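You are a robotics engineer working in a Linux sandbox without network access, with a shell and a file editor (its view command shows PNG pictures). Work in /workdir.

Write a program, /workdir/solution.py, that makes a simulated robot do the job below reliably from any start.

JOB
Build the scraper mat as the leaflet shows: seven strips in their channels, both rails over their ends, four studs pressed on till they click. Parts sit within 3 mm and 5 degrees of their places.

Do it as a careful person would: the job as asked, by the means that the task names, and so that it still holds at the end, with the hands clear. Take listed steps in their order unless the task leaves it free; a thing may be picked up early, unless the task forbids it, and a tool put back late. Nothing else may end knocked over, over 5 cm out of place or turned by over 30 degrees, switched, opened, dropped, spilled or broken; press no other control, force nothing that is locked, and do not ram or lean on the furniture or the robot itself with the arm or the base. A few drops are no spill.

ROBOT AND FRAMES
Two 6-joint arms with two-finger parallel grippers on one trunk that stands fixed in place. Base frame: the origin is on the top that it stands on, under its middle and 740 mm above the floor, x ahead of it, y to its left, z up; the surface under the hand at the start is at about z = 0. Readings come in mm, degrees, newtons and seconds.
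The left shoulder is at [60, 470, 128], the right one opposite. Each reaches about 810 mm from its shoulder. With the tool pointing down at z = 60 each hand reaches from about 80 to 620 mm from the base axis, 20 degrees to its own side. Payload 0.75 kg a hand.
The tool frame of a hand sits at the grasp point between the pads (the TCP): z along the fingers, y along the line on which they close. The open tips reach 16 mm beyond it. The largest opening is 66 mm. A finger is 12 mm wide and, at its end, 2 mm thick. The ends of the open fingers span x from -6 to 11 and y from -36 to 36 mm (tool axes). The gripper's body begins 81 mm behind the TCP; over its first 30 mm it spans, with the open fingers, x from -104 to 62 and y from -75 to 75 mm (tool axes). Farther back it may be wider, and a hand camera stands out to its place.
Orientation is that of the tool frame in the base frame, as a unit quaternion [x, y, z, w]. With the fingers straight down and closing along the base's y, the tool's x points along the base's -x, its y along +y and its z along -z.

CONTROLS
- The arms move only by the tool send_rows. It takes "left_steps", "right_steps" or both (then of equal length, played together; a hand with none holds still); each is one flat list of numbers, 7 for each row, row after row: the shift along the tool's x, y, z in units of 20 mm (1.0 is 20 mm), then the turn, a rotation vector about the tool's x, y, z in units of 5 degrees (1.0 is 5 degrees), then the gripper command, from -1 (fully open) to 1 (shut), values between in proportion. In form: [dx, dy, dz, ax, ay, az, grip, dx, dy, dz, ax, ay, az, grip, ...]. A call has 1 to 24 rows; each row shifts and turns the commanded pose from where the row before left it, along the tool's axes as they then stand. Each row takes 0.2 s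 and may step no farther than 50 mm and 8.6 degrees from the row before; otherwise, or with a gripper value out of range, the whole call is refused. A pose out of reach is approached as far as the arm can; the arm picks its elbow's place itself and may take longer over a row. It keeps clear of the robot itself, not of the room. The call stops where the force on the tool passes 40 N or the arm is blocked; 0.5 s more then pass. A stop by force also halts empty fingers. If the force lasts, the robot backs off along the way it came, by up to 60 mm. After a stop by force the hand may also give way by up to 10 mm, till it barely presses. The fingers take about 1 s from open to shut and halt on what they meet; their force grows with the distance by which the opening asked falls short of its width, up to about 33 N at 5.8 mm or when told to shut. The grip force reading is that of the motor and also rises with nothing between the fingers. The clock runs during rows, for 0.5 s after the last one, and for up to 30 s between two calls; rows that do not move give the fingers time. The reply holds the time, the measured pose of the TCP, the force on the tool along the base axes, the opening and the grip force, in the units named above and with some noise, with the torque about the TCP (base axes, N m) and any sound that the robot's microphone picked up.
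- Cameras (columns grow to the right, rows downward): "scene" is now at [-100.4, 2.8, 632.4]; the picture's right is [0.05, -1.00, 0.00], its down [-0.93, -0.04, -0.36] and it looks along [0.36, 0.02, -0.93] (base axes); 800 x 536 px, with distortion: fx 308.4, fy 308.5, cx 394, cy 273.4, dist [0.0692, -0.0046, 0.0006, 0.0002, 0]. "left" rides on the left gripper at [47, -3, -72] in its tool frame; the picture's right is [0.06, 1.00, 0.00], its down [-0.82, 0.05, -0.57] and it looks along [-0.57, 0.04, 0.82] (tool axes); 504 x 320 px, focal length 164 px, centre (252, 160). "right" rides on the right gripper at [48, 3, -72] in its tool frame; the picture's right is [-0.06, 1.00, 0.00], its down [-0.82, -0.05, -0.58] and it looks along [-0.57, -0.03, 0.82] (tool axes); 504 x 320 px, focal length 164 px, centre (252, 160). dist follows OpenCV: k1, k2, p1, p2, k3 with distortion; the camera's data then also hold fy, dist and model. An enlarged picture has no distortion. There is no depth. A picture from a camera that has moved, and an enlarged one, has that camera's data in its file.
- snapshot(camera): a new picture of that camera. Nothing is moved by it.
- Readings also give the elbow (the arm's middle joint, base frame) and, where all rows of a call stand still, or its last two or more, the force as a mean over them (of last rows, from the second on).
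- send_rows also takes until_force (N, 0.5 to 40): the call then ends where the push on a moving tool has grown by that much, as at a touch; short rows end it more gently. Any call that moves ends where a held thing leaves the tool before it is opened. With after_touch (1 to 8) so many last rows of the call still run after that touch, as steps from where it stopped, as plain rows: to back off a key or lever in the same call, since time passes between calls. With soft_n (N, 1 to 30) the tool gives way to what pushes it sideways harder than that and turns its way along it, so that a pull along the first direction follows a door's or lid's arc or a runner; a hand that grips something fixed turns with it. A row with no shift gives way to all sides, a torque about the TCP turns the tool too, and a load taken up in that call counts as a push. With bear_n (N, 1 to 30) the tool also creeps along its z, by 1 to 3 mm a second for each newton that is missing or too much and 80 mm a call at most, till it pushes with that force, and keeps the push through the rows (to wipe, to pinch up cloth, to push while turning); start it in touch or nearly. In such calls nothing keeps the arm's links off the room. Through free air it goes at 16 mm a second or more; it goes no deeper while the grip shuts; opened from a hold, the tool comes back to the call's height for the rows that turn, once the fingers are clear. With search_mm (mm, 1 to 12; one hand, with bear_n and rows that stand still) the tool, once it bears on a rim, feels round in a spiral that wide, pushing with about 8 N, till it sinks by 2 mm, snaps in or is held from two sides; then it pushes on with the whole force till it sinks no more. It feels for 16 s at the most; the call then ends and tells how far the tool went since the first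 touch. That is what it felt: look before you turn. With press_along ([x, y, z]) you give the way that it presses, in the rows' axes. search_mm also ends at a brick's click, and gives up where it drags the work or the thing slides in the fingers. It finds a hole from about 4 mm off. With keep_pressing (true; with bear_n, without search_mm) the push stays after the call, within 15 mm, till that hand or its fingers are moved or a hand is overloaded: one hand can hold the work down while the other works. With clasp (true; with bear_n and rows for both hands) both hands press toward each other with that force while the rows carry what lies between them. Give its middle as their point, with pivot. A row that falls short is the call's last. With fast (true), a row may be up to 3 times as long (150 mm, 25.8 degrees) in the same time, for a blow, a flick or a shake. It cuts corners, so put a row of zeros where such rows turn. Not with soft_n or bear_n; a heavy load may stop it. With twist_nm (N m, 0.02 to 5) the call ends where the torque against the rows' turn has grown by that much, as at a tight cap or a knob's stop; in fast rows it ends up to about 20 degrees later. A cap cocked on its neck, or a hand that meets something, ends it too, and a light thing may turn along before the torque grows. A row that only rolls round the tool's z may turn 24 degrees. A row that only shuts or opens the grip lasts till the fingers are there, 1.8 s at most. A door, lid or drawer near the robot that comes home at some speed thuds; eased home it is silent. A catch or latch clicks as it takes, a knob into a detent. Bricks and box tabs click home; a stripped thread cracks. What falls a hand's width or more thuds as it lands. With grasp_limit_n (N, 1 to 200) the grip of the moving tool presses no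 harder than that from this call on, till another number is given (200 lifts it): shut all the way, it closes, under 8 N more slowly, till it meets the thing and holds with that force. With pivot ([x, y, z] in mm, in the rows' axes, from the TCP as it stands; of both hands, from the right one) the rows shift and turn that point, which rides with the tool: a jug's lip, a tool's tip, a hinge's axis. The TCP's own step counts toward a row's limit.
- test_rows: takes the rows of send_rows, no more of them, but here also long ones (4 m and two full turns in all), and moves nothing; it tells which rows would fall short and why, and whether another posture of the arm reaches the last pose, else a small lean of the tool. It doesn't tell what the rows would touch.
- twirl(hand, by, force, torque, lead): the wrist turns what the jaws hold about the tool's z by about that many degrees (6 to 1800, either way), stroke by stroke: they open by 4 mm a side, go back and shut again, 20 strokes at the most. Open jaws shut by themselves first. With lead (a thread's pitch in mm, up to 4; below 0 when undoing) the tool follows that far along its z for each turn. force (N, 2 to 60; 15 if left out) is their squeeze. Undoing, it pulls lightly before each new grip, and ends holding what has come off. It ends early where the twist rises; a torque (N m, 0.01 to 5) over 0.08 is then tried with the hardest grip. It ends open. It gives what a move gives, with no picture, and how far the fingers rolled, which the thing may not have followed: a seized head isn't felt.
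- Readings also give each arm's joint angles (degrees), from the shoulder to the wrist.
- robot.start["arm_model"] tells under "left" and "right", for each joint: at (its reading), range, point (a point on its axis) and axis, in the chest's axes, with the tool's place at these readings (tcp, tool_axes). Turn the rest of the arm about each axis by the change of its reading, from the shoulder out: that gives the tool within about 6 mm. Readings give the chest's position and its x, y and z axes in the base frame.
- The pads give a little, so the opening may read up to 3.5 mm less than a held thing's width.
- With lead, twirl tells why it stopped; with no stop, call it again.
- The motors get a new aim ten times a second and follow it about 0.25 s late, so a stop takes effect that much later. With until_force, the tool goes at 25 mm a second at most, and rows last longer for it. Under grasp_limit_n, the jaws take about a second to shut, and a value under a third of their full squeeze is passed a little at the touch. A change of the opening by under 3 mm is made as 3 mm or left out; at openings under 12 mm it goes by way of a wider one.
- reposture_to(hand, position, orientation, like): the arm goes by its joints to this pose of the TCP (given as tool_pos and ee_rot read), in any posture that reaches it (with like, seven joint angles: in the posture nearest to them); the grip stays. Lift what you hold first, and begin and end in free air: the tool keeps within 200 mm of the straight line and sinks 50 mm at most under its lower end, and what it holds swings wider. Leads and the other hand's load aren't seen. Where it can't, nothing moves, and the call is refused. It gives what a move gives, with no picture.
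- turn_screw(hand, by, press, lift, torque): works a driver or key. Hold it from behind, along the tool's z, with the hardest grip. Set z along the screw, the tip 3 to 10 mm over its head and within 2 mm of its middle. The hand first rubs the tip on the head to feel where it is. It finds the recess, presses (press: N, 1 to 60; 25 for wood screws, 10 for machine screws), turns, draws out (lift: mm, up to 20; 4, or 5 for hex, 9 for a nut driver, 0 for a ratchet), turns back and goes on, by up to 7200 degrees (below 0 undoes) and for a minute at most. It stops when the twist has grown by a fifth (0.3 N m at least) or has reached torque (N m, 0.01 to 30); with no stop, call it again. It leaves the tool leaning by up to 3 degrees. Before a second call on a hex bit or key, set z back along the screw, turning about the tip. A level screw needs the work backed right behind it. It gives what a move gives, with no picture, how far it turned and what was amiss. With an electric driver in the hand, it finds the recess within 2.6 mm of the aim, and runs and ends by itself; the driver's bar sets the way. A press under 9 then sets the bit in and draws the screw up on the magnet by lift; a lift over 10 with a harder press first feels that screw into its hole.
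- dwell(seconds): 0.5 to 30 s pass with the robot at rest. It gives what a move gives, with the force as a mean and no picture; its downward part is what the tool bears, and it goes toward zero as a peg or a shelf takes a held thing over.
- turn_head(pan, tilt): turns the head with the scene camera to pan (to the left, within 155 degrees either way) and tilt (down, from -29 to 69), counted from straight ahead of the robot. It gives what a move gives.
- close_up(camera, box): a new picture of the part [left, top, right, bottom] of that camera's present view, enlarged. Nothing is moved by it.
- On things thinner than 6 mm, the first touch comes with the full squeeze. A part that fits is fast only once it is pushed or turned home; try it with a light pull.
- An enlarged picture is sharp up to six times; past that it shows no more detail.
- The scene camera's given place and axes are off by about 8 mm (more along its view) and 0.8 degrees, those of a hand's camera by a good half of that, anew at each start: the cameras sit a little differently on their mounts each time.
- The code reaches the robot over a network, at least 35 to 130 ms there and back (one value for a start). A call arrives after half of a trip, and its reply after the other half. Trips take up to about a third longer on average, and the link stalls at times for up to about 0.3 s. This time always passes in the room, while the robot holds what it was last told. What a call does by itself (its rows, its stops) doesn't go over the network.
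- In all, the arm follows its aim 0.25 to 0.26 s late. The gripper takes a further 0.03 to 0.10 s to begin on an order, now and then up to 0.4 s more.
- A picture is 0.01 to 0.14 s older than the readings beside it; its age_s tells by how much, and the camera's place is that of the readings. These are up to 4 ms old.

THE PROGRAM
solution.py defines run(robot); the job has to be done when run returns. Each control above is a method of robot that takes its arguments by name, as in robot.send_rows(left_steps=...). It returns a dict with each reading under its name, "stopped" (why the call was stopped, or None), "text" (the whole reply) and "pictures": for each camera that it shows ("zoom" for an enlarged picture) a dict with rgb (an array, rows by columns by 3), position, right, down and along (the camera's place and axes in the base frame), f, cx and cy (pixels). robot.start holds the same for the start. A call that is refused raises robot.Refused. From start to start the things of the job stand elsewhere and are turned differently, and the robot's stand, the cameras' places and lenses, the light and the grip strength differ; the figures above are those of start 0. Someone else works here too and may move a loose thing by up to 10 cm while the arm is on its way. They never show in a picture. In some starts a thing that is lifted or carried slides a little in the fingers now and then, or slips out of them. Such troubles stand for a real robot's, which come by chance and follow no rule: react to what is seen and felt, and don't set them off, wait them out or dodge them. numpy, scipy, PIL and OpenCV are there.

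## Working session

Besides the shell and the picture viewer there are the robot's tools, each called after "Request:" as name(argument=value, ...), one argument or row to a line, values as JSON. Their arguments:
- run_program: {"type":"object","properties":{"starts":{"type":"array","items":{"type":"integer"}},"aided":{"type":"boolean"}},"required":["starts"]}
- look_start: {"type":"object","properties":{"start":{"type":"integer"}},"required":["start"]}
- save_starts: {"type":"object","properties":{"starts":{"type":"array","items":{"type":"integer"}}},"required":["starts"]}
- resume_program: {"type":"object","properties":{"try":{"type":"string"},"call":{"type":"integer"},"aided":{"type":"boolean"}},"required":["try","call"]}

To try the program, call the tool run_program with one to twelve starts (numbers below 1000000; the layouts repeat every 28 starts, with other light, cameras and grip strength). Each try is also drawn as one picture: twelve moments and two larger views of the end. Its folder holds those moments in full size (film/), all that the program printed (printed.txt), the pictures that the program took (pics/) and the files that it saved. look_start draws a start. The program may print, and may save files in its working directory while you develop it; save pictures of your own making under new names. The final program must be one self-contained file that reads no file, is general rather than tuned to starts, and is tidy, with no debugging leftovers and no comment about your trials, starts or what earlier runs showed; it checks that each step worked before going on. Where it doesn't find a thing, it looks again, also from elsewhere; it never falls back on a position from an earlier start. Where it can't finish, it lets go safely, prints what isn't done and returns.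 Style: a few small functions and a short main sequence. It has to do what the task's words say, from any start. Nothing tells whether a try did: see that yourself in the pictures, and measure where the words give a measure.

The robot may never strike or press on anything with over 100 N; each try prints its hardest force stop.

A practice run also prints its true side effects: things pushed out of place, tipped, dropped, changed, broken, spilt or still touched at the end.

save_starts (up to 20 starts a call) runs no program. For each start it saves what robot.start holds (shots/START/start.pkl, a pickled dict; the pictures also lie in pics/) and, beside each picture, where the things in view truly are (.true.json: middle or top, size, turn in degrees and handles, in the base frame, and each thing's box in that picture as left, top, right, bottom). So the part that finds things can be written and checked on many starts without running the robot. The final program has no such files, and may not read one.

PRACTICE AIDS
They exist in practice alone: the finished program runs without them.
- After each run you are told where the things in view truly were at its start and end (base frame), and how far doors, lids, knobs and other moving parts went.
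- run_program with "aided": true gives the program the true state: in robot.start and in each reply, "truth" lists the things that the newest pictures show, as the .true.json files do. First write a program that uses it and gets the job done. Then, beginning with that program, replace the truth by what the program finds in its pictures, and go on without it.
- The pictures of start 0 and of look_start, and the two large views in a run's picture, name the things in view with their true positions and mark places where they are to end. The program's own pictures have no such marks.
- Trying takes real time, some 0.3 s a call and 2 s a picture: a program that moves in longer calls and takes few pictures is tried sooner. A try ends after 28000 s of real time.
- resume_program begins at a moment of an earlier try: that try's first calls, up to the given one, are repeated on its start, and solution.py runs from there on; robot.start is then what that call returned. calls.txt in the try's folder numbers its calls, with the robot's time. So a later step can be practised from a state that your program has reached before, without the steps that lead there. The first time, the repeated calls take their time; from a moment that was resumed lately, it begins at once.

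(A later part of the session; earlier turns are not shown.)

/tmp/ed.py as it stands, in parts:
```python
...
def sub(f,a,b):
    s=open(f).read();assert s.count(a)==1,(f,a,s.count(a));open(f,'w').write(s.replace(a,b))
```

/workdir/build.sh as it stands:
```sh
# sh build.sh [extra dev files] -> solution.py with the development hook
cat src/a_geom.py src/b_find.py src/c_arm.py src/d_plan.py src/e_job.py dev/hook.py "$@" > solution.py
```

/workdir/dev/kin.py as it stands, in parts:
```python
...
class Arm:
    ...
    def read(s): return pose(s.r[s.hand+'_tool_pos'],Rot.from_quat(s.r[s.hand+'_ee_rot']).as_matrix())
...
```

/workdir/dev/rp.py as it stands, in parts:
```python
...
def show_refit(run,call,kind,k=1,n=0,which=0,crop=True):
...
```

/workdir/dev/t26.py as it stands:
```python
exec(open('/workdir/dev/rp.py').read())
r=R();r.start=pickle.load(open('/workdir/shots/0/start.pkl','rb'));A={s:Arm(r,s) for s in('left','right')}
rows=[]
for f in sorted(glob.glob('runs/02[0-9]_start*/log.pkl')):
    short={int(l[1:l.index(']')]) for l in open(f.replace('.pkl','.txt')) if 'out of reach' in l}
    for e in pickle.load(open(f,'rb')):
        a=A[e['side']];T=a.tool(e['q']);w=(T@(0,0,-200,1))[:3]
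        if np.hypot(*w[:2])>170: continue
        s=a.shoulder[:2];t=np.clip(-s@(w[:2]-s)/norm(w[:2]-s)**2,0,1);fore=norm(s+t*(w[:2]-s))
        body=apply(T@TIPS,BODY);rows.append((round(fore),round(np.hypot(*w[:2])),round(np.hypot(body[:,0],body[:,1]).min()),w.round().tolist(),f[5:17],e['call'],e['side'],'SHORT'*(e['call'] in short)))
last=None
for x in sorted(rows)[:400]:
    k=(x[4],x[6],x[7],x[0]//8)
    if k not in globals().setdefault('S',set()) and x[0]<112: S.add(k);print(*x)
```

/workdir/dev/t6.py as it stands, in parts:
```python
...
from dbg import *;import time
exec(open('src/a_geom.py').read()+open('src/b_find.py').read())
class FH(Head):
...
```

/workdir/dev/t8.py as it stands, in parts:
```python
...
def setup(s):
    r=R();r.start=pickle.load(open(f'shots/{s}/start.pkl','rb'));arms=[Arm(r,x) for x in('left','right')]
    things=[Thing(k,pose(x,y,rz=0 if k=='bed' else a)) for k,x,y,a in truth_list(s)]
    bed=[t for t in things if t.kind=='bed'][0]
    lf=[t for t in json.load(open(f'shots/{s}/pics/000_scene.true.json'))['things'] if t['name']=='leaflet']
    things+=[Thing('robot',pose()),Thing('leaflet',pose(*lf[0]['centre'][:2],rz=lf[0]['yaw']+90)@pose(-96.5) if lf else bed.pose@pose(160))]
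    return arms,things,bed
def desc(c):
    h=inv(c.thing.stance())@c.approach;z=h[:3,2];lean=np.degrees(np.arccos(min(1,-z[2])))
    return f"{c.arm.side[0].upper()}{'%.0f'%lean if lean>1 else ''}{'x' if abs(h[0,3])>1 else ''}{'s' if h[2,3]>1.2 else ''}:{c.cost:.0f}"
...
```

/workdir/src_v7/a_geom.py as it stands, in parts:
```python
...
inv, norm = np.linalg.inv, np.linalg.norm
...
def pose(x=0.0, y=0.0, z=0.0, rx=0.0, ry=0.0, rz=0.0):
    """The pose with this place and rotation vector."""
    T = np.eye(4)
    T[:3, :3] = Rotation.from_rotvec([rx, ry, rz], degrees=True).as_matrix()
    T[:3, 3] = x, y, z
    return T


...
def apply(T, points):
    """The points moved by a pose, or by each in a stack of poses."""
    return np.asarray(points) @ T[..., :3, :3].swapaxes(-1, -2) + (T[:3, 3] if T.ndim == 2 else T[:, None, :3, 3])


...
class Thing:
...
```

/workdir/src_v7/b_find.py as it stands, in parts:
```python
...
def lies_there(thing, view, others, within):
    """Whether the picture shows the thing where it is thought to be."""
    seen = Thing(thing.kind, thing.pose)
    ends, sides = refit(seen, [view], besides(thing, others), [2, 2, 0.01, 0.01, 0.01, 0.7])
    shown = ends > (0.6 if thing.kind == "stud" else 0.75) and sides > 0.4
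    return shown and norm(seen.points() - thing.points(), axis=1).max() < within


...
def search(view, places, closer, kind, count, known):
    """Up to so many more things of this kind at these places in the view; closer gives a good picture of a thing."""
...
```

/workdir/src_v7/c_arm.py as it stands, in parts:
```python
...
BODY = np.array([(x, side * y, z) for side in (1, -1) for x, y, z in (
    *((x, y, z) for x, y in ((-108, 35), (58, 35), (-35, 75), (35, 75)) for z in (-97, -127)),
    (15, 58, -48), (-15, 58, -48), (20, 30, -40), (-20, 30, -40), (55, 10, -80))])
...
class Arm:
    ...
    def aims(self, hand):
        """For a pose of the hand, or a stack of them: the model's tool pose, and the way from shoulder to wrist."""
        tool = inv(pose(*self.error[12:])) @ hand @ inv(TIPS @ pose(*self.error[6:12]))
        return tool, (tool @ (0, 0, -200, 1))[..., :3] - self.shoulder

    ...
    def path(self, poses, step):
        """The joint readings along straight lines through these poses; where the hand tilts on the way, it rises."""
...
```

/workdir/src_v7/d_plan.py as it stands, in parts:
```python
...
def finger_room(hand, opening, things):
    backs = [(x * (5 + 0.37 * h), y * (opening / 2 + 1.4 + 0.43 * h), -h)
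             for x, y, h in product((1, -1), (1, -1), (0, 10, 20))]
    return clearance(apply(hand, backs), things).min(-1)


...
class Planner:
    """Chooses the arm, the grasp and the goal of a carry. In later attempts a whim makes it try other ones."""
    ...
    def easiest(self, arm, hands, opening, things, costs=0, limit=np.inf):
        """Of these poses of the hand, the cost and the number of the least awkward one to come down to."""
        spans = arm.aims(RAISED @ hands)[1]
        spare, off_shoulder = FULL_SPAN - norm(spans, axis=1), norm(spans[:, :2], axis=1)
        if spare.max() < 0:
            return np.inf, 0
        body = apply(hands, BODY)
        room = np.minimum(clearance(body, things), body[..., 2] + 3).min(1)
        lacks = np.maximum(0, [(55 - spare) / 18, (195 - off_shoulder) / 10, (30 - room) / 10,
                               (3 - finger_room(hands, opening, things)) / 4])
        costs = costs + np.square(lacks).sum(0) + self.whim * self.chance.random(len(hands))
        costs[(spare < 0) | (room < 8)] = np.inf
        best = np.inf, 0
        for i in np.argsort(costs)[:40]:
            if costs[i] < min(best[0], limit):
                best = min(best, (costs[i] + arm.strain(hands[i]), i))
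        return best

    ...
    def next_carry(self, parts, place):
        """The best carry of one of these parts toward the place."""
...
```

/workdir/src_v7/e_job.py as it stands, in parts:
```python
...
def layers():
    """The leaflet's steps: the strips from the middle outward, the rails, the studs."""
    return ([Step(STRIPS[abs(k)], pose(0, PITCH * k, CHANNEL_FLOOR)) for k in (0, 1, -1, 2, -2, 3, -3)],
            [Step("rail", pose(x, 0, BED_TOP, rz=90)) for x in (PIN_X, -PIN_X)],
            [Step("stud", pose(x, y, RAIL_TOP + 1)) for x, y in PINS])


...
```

```bash
cd /workdir && cat > /tmp/v1.py <<'E'
exec(open('/workdir/dev/rp.py').read())
ims=[show_refit('runs/025_start317',266,'green',k=2)]
cv2.imwrite('/tmp/m.png',ims[0])
E
python3 /tmp/v1.py; grep -n "refit green" runs/025_start317/log.txt | cut -c1-160 | head -20; grep -h -B1 "SEATED .* True" runs/02[3-5]_*/log.txt | grep refit | awk '{print $3,$5,$6}' | sort -k3 -n | head -30
```

```text
14:[19]   refit green match 0.49 0.01 moved [ 2.44  0.29  0.   -0.   -0.   -0.07] at [357.9  13.3   5.    0.   -0.    0.5]
15:[19]   refit green match 0.52 0.05 moved [ 1.1  -1.81  3.53  0.23  0.33  0.14] at [356.6  11.2   8.5   0.2   0.3   0.7]
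36:[36]   refit green match 1.00 1.00 moved [ 0.43 -0.17 -0.   -0.   -0.    0.05] at [ 182.2 -307.7   -0.    -0.     0.     0.4]
40:[38]   refit green match 1.00 0.97 moved [ 0.22  0.07  0.   -0.   -0.   -0.06] at [ 182.5 -307.6    0.    -0.    -0.     0.3]
78:[64]   refit green match 1.00 0.41 moved [ 0.43 -0.03  0.   -0.   -0.   -0.08] at [355.9  12.6   5.    0.   -0.    0.5]
510:[266]   refit green match 1.00 0.37 moved [ 0.34 -0.1   0.    0.   -0.   -0.16] at [355.8  14.2   5.    0.   -0.    0.4]
511:[266]   refit green match 1.00 0.68 moved [-0.23  0.26  0.9   3.9   0.08 -0.23] at [355.3  14.5   5.9   3.9   0.1   0.4]
526:[270]   refit green match 0.99 0.64 moved [-0.16 -0.03  0.18 -0.16  0.08  0.02] at [353.5  13.7   8.6  -5.6   0.5   0.5]
534:[276]   refit green match 0.83 0.89 moved [-2.83 -2.95  4.69 -6.83  0.25 -0.02] at [350.8  11.2  13.5 -12.4   0.7   0.5]
545:[284]   refit green match 1.00 0.31 moved [ 0.91  0.34  0.   -0.   -0.    0.04] at [356.4  14.5   5.    0.   -0.    0.6]
546:[284]   refit green match 1.00 0.66 moved [ 0.24  0.56  1.06  4.33  0.11 -0.07] at [355.8  14.7   6.1   4.3   0.1   0.5]
562:[289]   refit green match 0.78 0.80 moved [-1.08  3.32  1.45  9.54  0.08  0.01] at [353.   18.   10.4  14.2   0.6   0.5]
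568:[292]   refit green match 0.77 0.87 moved [-0.36  0.15  0.92 -0.28 -0.25  0.09] at [352.6  17.9  11.3  14.    0.3   0.6]
579:[300]   refit green match 0.62 0.49 moved [ 1.95  0.03  0.   -0.   -0.    0.05] at [357.5  14.2   5.    0.   -0.    0.6]
580:[300]   refit green match 0.85 0.57 moved [ 1.23 -1.08  2.6  -3.33 -0.22  0.  ] at [356.8  13.1   7.6  -3.3  -0.2   0.6]
596:[305]   refit green match 0.97 0.99 moved [ 1.67  0.78 -2.32 -0.75 -0.32 -0.14] at [356.3  11.1   8.8 -21.3  -0.1   0.6]
602:[309]   refit green match 0.97 0.94 moved [-1.87 -0.86  2.54  0.84  0.41  0.2 ] at [354.5  11.2  11.5 -20.4   0.3   0.7]
643:[338]   refit green match 1.00 0.75 moved [ 0.29 -0.76  0.    0.   -0.   -0.02] at [355.2  15.1   5.    0.   -0.    0.5]
green 1.00 0.41
green 1.00 0.41
red 1.00 0.42
red 1.00 0.44
stud 0.69 0.53
green 1.00 0.54
stud 0.71 0.57
red 1.00 0.59
red 1.00 0.59
stud 0.71 0.61
red 1.00 0.62
red 1.00 0.62
red 1.00 0.62
green 0.99 0.63
green 1.00 0.63
red 1.00 0.63
red 1.00 0.63
red 1.00 0.63
red 1.00 0.64
red 1.00 0.64
stud 0.73 0.65
red 1.00 0.66
red 1.00 0.67
red 1.00 0.68
green 1.00 0.70
red 1.00 0.70
red 1.00 0.70
green 1.00 0.71
red 1.00 0.71
red 1.00 0.72
```

View /tmp/m.png

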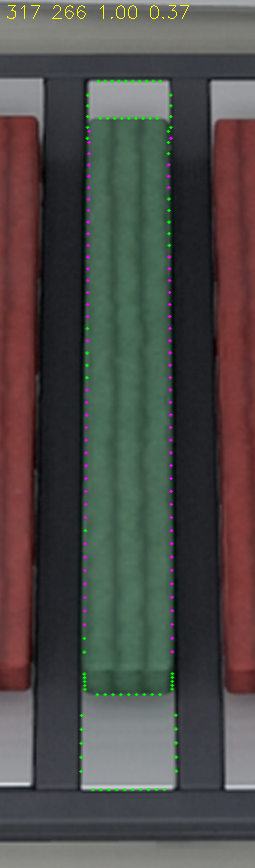

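```bash
cd /workdir && python3 - <<'E'
import glob,re
rows=[]
for f in sorted(glob.glob('runs/0[12][0-9]_start*/log.txt')):
    if int(f[5:8])<19: continue
    L=open(f).read().split('\n')
    for i,l in enumerate(L):
        m=re.search(r'(SEATED|empty) (\w+) False',l)
        if m and m[2]!='stud':
            c=l.split()[0]
            rs=[x for x in L[max(0,i-3):i] if x.startswith(c) and 'refit '+m[2] in x]
            if rs:
                a=rs[0].split()
                rows.append((float(a[4]),float(a[5]),m[1],m[2],f[5:17],c,' '.join(a[6:14])))
for r in sorted(rows,reverse=True)[:28]: print(*r)
E
```

```text
1.0 1.0 SEATED rail 023_start262 [411] moved [-0.41 -3.29 0. -0. 0. 1.23] at
1.0 1.0 SEATED rail 021_start200 [408] moved [ 0.24 -3.32 0. -0. 0. 1.15]
1.0 0.37 empty green 025_start317 [266] moved [ 0.34 -0.1 0. 0. -0. -0.16]
1.0 0.34 SEATED green 024_start305 [61] moved [ 0.31 -0.33 0. -0. -0. 0.05]
1.0 0.31 SEATED green 025_start317 [284] moved [ 0.91 0.34 0. -0. -0. 0.04]
0.9 0.99 SEATED rail 019_start149 [424] moved [ 0.08 -4.21 0. -0. -0. -1.43]
0.9 0.99 SEATED rail 019_start149 [383] moved [ 0. -4.23 0. -0. -0. -1.44]
0.88 0.99 SEATED rail 019_start149 [448] moved [ 0.06 -4.2 0. -0. -0. -1.45]
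0.88 0.99 SEATED rail 019_start149 [406] moved [ 0.08 -4.22 0. -0. -0. -1.44]
0.86 0.99 SEATED rail 019_start149 [354] moved [ 0.09 -4.24 0. -0. -0. -1.44]
0.85 0.99 SEATED rail 019_start149 [465] moved [-0.08 -4.22 0. -0. -0. -1.44] at
0.84 0.99 SEATED rail 019_start149 [490] moved [-0.05 -4.21 0. -0. -0. -1.43] at
0.84 0.99 SEATED rail 019_start149 [343] moved [ 0.05 -4.24 0. -0. -0. -1.44]
0.8 0.99 SEATED rail 019_start149 [437] moved [-0.07 -4.21 0. -0. -0. -1.43] at
0.79 0.99 SEATED rail 019_start149 [367] moved [-0.08 -4.22 0. -0. -0. -1.43] at
0.76 0.99 SEATED rail 019_start149 [395] moved [-0.06 -4.23 0. -0. -0. -1.44] at
0.74 0.99 SEATED rail 019_start149 [476] moved [-0.13 -4.21 0. -0. -0. -1.43] at
0.68 0.99 SEATED rail 019_start149 [331] moved [-0.1 -4.24 0. -0. -0. -1.45] at
0.62 0.49 SEATED green 025_start317 [300] moved [ 1.95 0.03 0. -0. -0. 0.05]
0.59 1.0 SEATED grey 019_start144 [279] moved [ 1.47 0.07 0. -0. 0. -0.05]
0.59 0.93 SEATED red 024_start300 [156] moved [ 1.45 0.51 -0. 0. 0. -0.03]
0.57 1.0 SEATED grey 025_start308 [257] moved [ 1.44 -0.25 0. -0. -0. -0.12]
0.57 1.0 SEATED grey 019_start143 [238] moved [ 2.08 -0.29 0. 0. 0. -0.18]
0.57 1.0 SEATED brush 020_start190 [205] moved [ 1.67 0.14 0. -0. 0. -0.01]
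0.57 0.95 SEATED grey 020_start193 [256] moved [ 1.65 -0.59 0. 0. 0. -0.31]
0.57 0.95 SEATED grey 020_start177 [273] moved [ 1.94 -0.39 0. 0. 0. -0.2
0.57 0.95 SEATED grey 019_start165 [306] moved [ 1.9 -0.81 0. 0. 0. -0.28]
0.57 0.95 SEATED grey 019_start165 [298] moved [ 1.91 -0.82 0. 0. 0. -0.29]
```

```bash
cd /workdir && python3 dev/t26.py | head -50; grep -E "PICK|TROUBLE in bring" runs/025_start317/log.txt | grep -A1 "stud" | cut -c1-190 | head -30
```

```text
47 47 14 [12.0, 46.0, 305.0] 025_start317 607 left SHORT
48 48 14 [12.0, 46.0, 305.0] 025_start317 610 left SHORT
49 49 15 [12.0, 47.0, 301.0] 025_start317 611 left 
57 57 39 [38.0, 43.0, 338.0] 025_start317 578 left SHORT
58 58 40 [40.0, 42.0, 339.0] 025_start317 477 left 
67 67 32 [33.0, 59.0, 354.0] 025_start317 579 left SHORT
70 70 32 [36.0, 60.0, 354.0] 025_start317 594 left 
75 75 25 [25.0, 71.0, 372.0] 025_start317 580 left SHORT
84 114 53 [87.0, -73.0, 233.0] 021_start185 371 left 
84 125 89 [88.0, -89.0, 218.0] 021_start189 425 left 
86 111 72 [90.0, -66.0, 253.0] 023_start258 374 left 
87 108 48 [91.0, 59.0, 272.0] 021_start192 64 right 
87 113 71 [91.0, -66.0, 259.0] 020_start174 375 left 
88 88 22 [44.0, -76.0, 298.0] 025_start317 690 right 
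88 88 24 [46.0, -75.0, 295.0] 025_start317 685 right SHORT
88 113 68 [93.0, -65.0, 255.0] 025_start314 393 left 
88 113 69 [93.0, -65.0, 222.0] 020_start174 369 left 
88 113 72 [92.0, -66.0, 225.0] 023_start258 367 left 
88 116 56 [92.0, -70.0, 284.0] 021_start185 368 left 
88 128 92 [93.0, -88.0, 270.0] 021_start189 423 left 
89 109 49 [92.0, 59.0, 223.0] 021_start192 63 right 
96 107 33 [99.0, 40.0, 236.0] 025_start308 46 right 
98 99 38 [98.0, -3.0, 240.0] 020_start175 141 right 
98 113 47 [102.0, -48.0, 219.0] 023_start270 348 left 
98 122 64 [104.0, -64.0, 225.0] 024_start300 129 left 
99 101 44 [100.0, -10.0, 292.0] 025_start310 148 left 
99 114 61 [103.0, -48.0, 237.0] 021_start186 359 left 
100 103 43 [101.0, -15.0, 288.0] 022_start226 133 left 
101 102 36 [102.0, -10.0, 275.0] 020_start175 75 left 
101 123 52 [106.0, -62.0, 221.0] 021_start196 376 left 
102 131 56 [109.0, -73.0, 242.0] 021_start192 419 left 
103 124 77 [109.0, 59.0, 265.0] 023_start257 51 right 
104 106 47 [105.0, -13.0, 274.0] 025_start310 154 left 
104 106 47 [106.0, -14.0, 229.0] 022_start226 138 left 
104 121 46 [109.0, 52.0, 228.0] 023_start269 48 right 
104 123 73 [110.0, 56.0, 217.0] 023_start257 56 right 
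104 126 53 [110.0, -62.0, 283.0] 021_start196 372 left 
105 106 39 [106.0, -9.0, 291.0] 020_start175 151 left 
105 118 43 [109.0, 43.0, 274.0] 025_start308 43 right 
105 120 64 [110.0, -48.0, 282.0] 021_start186 357 left 
105 130 54 [112.0, -67.0, 286.0] 021_start192 417 left 
106 106 43 [106.0, -2.0, 282.0] 020_start175 55 right 
106 135 56 [113.0, 73.0, 241.0] 020_start173 47 right 
107 107 37 [96.0, 47.0, 247.0] 023_start269 57 left 
108 111 47 [110.0, -17.0, 274.0] 024_start300 429 left 
108 112 48 [110.0, -17.0, 272.0] 022_start244 360 left 
109 110 47 [109.0, 7.0, 276.0] 021_start194 174 left 
109 111 53 [110.0, -10.0, 238.0] 021_start223 165 left 
109 129 70 [116.0, -57.0, 269.0] 023_start253 338 left 
109 130 70 [115.0, -59.0, 223.0] 024_start281 354 left 
[470] PICK left stud [ 51.8 -79.3   6.    0.    0.    0.7] q0  cost 5.0 hold [  0.    0.   -0.4 -12.6   7.3 119.5] goal [461.7 154.8  21.   -0.   -0.  120.5]
[478] TROUBLE in bring the arm doesn't get there
[485] PICK left stud [ 51.7 -79.3   6.    0.    0.    0.8] q0  cost 5.0 hold [  0.    0.   -0.4 -12.6   7.3 119.5] goal [461.7 154.8  21.   -0.   -0.  120.5]
[493] TROUBLE in bring the arm doesn't get there
[500] PICK right stud [ 148.2 -258.8    6.     0.     0.    -2.2] q0  cost 6.3 hold [  0.   0.  -1.   0.   0. 120.] goal [170.  40.   0.   0.   0. -60.]
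[507] PICK -> [ 0.2 -0.3  1.4  0.   0.   0. ]
[520] PICK left stud [169.9  41.2   6.   -0.    0.   -2.4] q0  cost 1.7 hold [  0.    0.   -0.4  -3.1 -11.7 -29.9] goal [461.7 154.8  21.    0.   -0.  -29.5]
[529] PICK -> [-0.2  0.1  1.4  0.1  0.1 -0. ]
[573] PICK left stud [ 51.7 -79.3   6.    0.    0.    0.7] q0  cost 4.4 hold [  0.    0.   -0.4 -12.6   7.3 119.5] goal [ 245.6  152.8   21.     0.     0.  -179.5]
[581] TROUBLE in bring the arm doesn't get there
[587] PICK left stud [ 51.7 -79.3   6.    0.    0.    0.7] q0  cost 4.3 hold [  0.    0.   -0.4 -12.6   7.3 119.5] goal [ 245.6  152.8   21.     0.     0.  -179.5]
[595] TROUBLE in bring the arm doesn't get there
[601] PICK left stud [ 51.6 -79.4   6.    0.    0.    0.7] q0  cost 4.7 hold [  0.    0.   -0.4 -12.6   7.3 119.5] goal [245.6 152.8  21.   -0.   -0.  120.5]
[609] TROUBLE in bring the arm doesn't get there
[617] PICK right stud [ 617.5 -246.7    6.    -0.    -0.    -2.3] q0  cost 6.5 hold [  0.    0.    0.7   0.  -34.    0. ] goal [245.6 152.8  21.   -0.   -0.   60.5]
[629] PICK -> [ 1.2  0.   1.3  0.  -0.3  0. ]
[683] PICK right stud [ 51.6 -79.4   6.    0.    0.    0.5] q0  cost 3.5 hold [  0.    0.   -0.4 -12.6   7.3 119.5] goal [ 464.2 -121.1   21.     0.    -0.    30.7]
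[691] TROUBLE in bring the arm doesn't get there
[697] PICK right stud [ 51.9 -79.4   6.    0.    0.    0.5] q0  cost 3.5 hold [  0.    0.   -0.4   3.1  11.7 -29.9] goal [ 464.2 -121.2   21.     0.     0.  -179.3]
[705] PICK -> [-0.5  0.3  1.  -0.1 -0.2 -0. ]
[752] PICK right stud [ 625.5 -191.1    6.    -0.    -0.     3.2] q0  cost 5.7 hold [   0.     0.     0.2   25.1   14.5 -117.9] goal [ 248.2 -123.7   21.     0.     0.  -179.4]
[762] PICK -> [ 0.5  0.9  2.3  0.  -0.  -0. ]
```

```bash
cd /workdir && (python3 dev/t8.py 0 1 2 3 4 5 6 7 8 9 10 11 12 13 > /tmp/t8_old_a.txt 2>&1 & python3 dev/t8.py 14 15 16 17 18 19 20 21 22 23 24 25 26 27 > /tmp/t8_old_b.txt 2>&1; wait); cat /tmp/t8_old_a.txt /tmp/t8_old_b.txt | cut -c1-230
```

```text
0 21s greR24s:4 redL:0 redR12s:2 bruL:0 bruL12s:2 greL:0 greR:1 raiL12:3 raiR12:3 stuR:6@110,60 +L:1 stuR:6@110,-60 +L:1 stuR:0 stuR12:3
1 12s greR12s:1 redL:0 redR:1 bruL:0 bruL:5@130,20 +R:0 greL:0 greR:0 raiL24:9 raiR:2 stuL24:2 stuR24:5 stuR:0 stuR:1
2 22s greR:5@130,0 +L:0 redL:0 redR:5@130,0 +L:0 bruL:0 bruL:1 greL:0 greR12s:2 raiL12:6 raiR24:7 stuL24:5 stuR:5@130,0 +L:0 stuR12:3 stuR:0
3 28s greR:5@150,40 +L:0 redL:0 redR12s:3 bruL:0 bruL12s:4 greL:0 greR:1 raiL12:5 raiR12:3 stuR:5@130,0 +L:0 stuR12:6@130,0 +L:0 stuR24:3 stuR24:6
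4 21s greR:5@170,0 +L:0 redL:0 redR:5@130,-40 +L:0 bruL:0 bruL:1 greL:0 greR12s:1 raiL12:4 raiR24:6 stuL:0 stuR:5@130,0 +L:0 stuR12:2 stuR24:5
5 18s greR24s:8@110,140 +L:0 redL:0 redL8:3 bruL:0 bruL:1 greL:0 greR12s:2 raiL12:4 raiR24:7 stuL:0 stuR:5@130,0 +L:0 stuR12:2 stuR:0
6 22s greR:5@130,0 +L:0 redL:0 redR:5@130,0 +L:0 bruL:0 bruL:1 greL:0 greR12s:1 raiL12:5 raiR24:6 stuL24:3 stuR:5@130,0 +L:0 stuR12:2 stuR:0
7 22s greR12s:8@110,0 +L12s:2 redL:0 redR12s:7@110,0 +L12s:2 bruL:0 bruL:1 greL:0 greR12s:2 raiL12:4 raiR24:6 stuL:0 stuR:5@130,0 +L:0 stuR12:2 stuR:0
8 21s greR:5@130,0 +L:0 redL:0 redR:5@130,0 +L:0 bruL:0 bruL:1 greL:0 greR12s:1 raiL12:4 raiR24:7 stuL24:3 stuR:5@130,0 +L:0 stuR12:2 stuR:0
9 25s greR12s:2 redL:0 redR:1 bruL:0 bruL:5@130,0 +R:0 greL:0 greR:0 raiL24:9 raiR:3 stuR:6@130,0 +L:1 stuR24:7 stuR24:4 stud:NONE
10 15s greR12s:6@130,-20 +L:1 redL:0 redR15:11@130,-20 +L:1 bruL:0 bruL:1 greL:0 greR12s:1 raiL12:3 raiR24:6 stuL12:1 stuL12:1 stuR12:2 stuR24:6
11 21s greR:5@130,0 +L:0 redL:0 redR:5@130,0 +L:0 bruL:0 bruL:1 greL:0 greR12s:2 raiL12:4 raiR24:6 stuL24:4 stuR:5@130,0 +L:0 stuR24:3 stuL24:8
12 29s greR12s:2 redL:0 redR:1 bruL:0 bruL:5@130,0 +R:0 greL:0 greR:1 raiL24:9 raiR:3 stuR:6@130,0 +L:1 stuR24:5 stuR:0 stuR12:1
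13 22s greR12s:6@150,80 +L:0 redL:0 redR:6@150,0 +L:0 bruL:0 bruL:1 greL:0 greR12s:1 raiL12:3 raiR24:7 stuL:1 stuR:5@130,0 +L:0 stuR12:2 stuR:0
14 18s greR:5@130,0 +L:0 redL:0 redR19s:12@170,40 +L:0 bruL:0 bruL:1 greL:0 greR12s:2 raiL12:4 raiR12:7 stuL24:4 stuR:5@130,0 +L:0 stuR12:2 stuR:0
15 32s greR:5@130,0 +L:0 redL:0 redR:5@130,0 +L:0 bruL:0 bruL:1 greL:0 greR12s:2 raiL12:4 raiR24:6 stuR:5@130,0 +L:0 stuR:5@130,0 +L:0 stuR12:2 stuR:0
16 26s greR:5@190,40 +L:0 redL:0 redR:6@190,40 +L:0 bruL:0 bruL:1 greL:0 greR12s:2 raiL12:4 raiL:2 stuR:5@130,0 +L:0 stuR:5@130,0 +L:0 stuR12:3 stuR24:4
17 22s greR12s:6@150,60 +L:0 redL:0 redR:5@170,20 +L:0 bruL:0 bruL:1 greL:0 greR12s:2 raiL12:4 raiR12:7 stuL:1 stuR:5@130,0 +L:0 stuR12:2 stuR:0
18 15s greR12s:7@110,100 +L:0 redL:0 redR12s:7@110,100 +L:0 bruL:0 bruL:1 greL:0 greR12s:1 raiL12:4 raiR12:7 stuL:0 stuL12:1 stuR12:2 stuR12:1
19 16s greR12s:1 redL:0 redR:1 bruL:0 bruL:5@130,0 +R:0 greL:0 greR:0 raiL24:9 raiR:2 stuL24:3 stuR24:5 stuR:1 stuR24:5
20 19s greR24s:8@130,120 +L:0 redL:0 redL14s:5 bruL:0 bruL:1 greL:0 greR:1 raiL:3 raiR12:5 stuL12:1 stuR:6@110,-60 +L:1 stuR12:1 stuR12:2
21 22s greR24s:6 redL:0 redR12s:3 bruL:0 bruL12s:4 greL:0 greR14s:6 raiL12:8 raiR12:4 stuL:2 stuR:5@130,0 +L:0 stuR12:1 stuR:0
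22 15s greR:5@190,20 +L:0 redL:0 redR12s:3 bruL:0 bruL12s:4 greL:1 greR:0 raiL12:5 raiR12:3 stuL:0 stuL:0 stuR12:1 stuR24:4
23 23s greR24s:8@110,120 +L:0 redL:0 redR24s:9@110,120 +L:0 bruL:0 bruL:1 greL:0 greR12s:2 raiL12:4 raiR12:7 stuL12:1 stuR:5@130,0 +L:0 stuR12:2 stuR:0
24 13s greR:5@130,-40 +L:0 redL:0 redR:5@130,-40 +L:0 bruL:0 bruL:1 greL:0 greR12s:2 raiL12:4 raiR12:7 stuL:0 stuL:2 stuR12:2 stuR:0
25 23s greR12s:1 redL:0 redR:1 bruL:0 bruL:5@130,0 +R:0 greL:0 greR:0 raiR24:8 raiL:2 stuR:5@130,0 +L:0 stuR24:5 stuR12:4 stuR24:4
26 30s greR12s:1 redL:0 redR:1 bruL:0 bruL:5@130,0 +R:0 greL:0 greR:0 raiL24:9 raiR:2 stuL34:5 stuR24:5 stuR:0 stuR:0
27 31s greR12s:1 redL:0 redR:0 bruL:0 bruL:5@130,0 +R:0 greL:0 greR:0 raiR24:9 raiL:2 stuR:6@130,0 +L:1 stuR:5@130,0 +L:0 stuR:0 stuR:0
```

```bash
cd /workdir && cat > /tmp/e1.py <<'E'
exec(open('/tmp/ed.py').read())
sub('src/b_find.py','''    shown = ends > (0.6 if thing.kind == "stud" else 0.75) and sides > 0.4
''','''    shown = ends > (0.6 if thing.kind == "stud" else 0.75) and sides > (0.2 if ends > 0.97 else 0.4)
''')
sub('src/d_plan.py','''        body = apply(hands, BODY)
''','''        forearm = norm(arm.shoulder[:2] + np.linspace(0.7, 1, 9)[:, None, None] * spans[:, :2], axis=2)
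        off_trunk, body = np.minimum(forearm.min(0), forearm[-1] - 15), apply(hands, BODY)
''')
sub('src/d_plan.py','''(195 - off_shoulder) / 10, (30 - room) / 10,
                               (3 - finger_room(hands, opening, things)) / 4])''','''(195 - off_shoulder) / 10, (92 - off_trunk) / 5,
                               (30 - room) / 10, (3 - finger_room(hands, opening, things)) / 4])''')
E
python3 /tmp/e1.py && (python3 dev/t8.py 0 1 2 3 4 5 6 7 8 9 10 11 12 13 > /tmp/t8_new_a.txt 2>&1 & python3 dev/t8.py 14 15 16 17 18 19 20 21 22 23 24 25 26 27 > /tmp/t8_new_b.txt 2>&1; wait); diff <(cat /tmp/t8_old_?.txt | cut -d' ' -f1,3-) <(cat /tmp/t8_new_?.txt | cut -d' ' -f1,3-) | grep '^[<>]' | cut -c1-200
cat > /tmp/t.py <<'E'
import sys;sys.path.insert(0,'dev')
from t8 import *
arms,things,bed=setup(9)
things=[t for t in things if t.kind in('bed','robot','leaflet')]
st=Thing('stud',pose(51.8,-79.3));things.append(st)
for step in layers()[2]:
    c=Planner(arms,things,0).next_carry([st],bed.pose@step.place);h=st.pose@c.hold
    print(desc(c),c.goal[:2,3].round(),(c.arm.aims(h)[1]+c.arm.shoulder).round())
E
python3 /tmp/t.py
```

```text
< 26 greR12s:1 redL:0 redR:1 bruL:0 bruL:5@130,0 +R:0 greL:0 greR:0 raiL24:9 raiR:2 stuL34:5 stuR24:5 stuR:0 stuR:0
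> 26 greR12s:1 redL:0 redR:1 bruL:0 bruL:5@130,0 +R:0 greL:0 greR:0 raiL24:9 raiR:2 stuL34:6 stuR24:5 stuR:0 stuR:0
L24:7 [453. 138.] [143. -79. 202.]
L24:6 [237. 138.] [143. -79. 202.]
R12:3 [ 453. -138.] [  94. -104.  216.]
R12:2 [ 237. -138.] [  94. -104.  216.]
```

```bash
cd /workdir && sh build.sh && python3 -c "import ast;ast.parse(open('solution.py').read())" && cp -r src src_v8 && awk 'length>120' src/*.py | wc -l
```

```text
0
```

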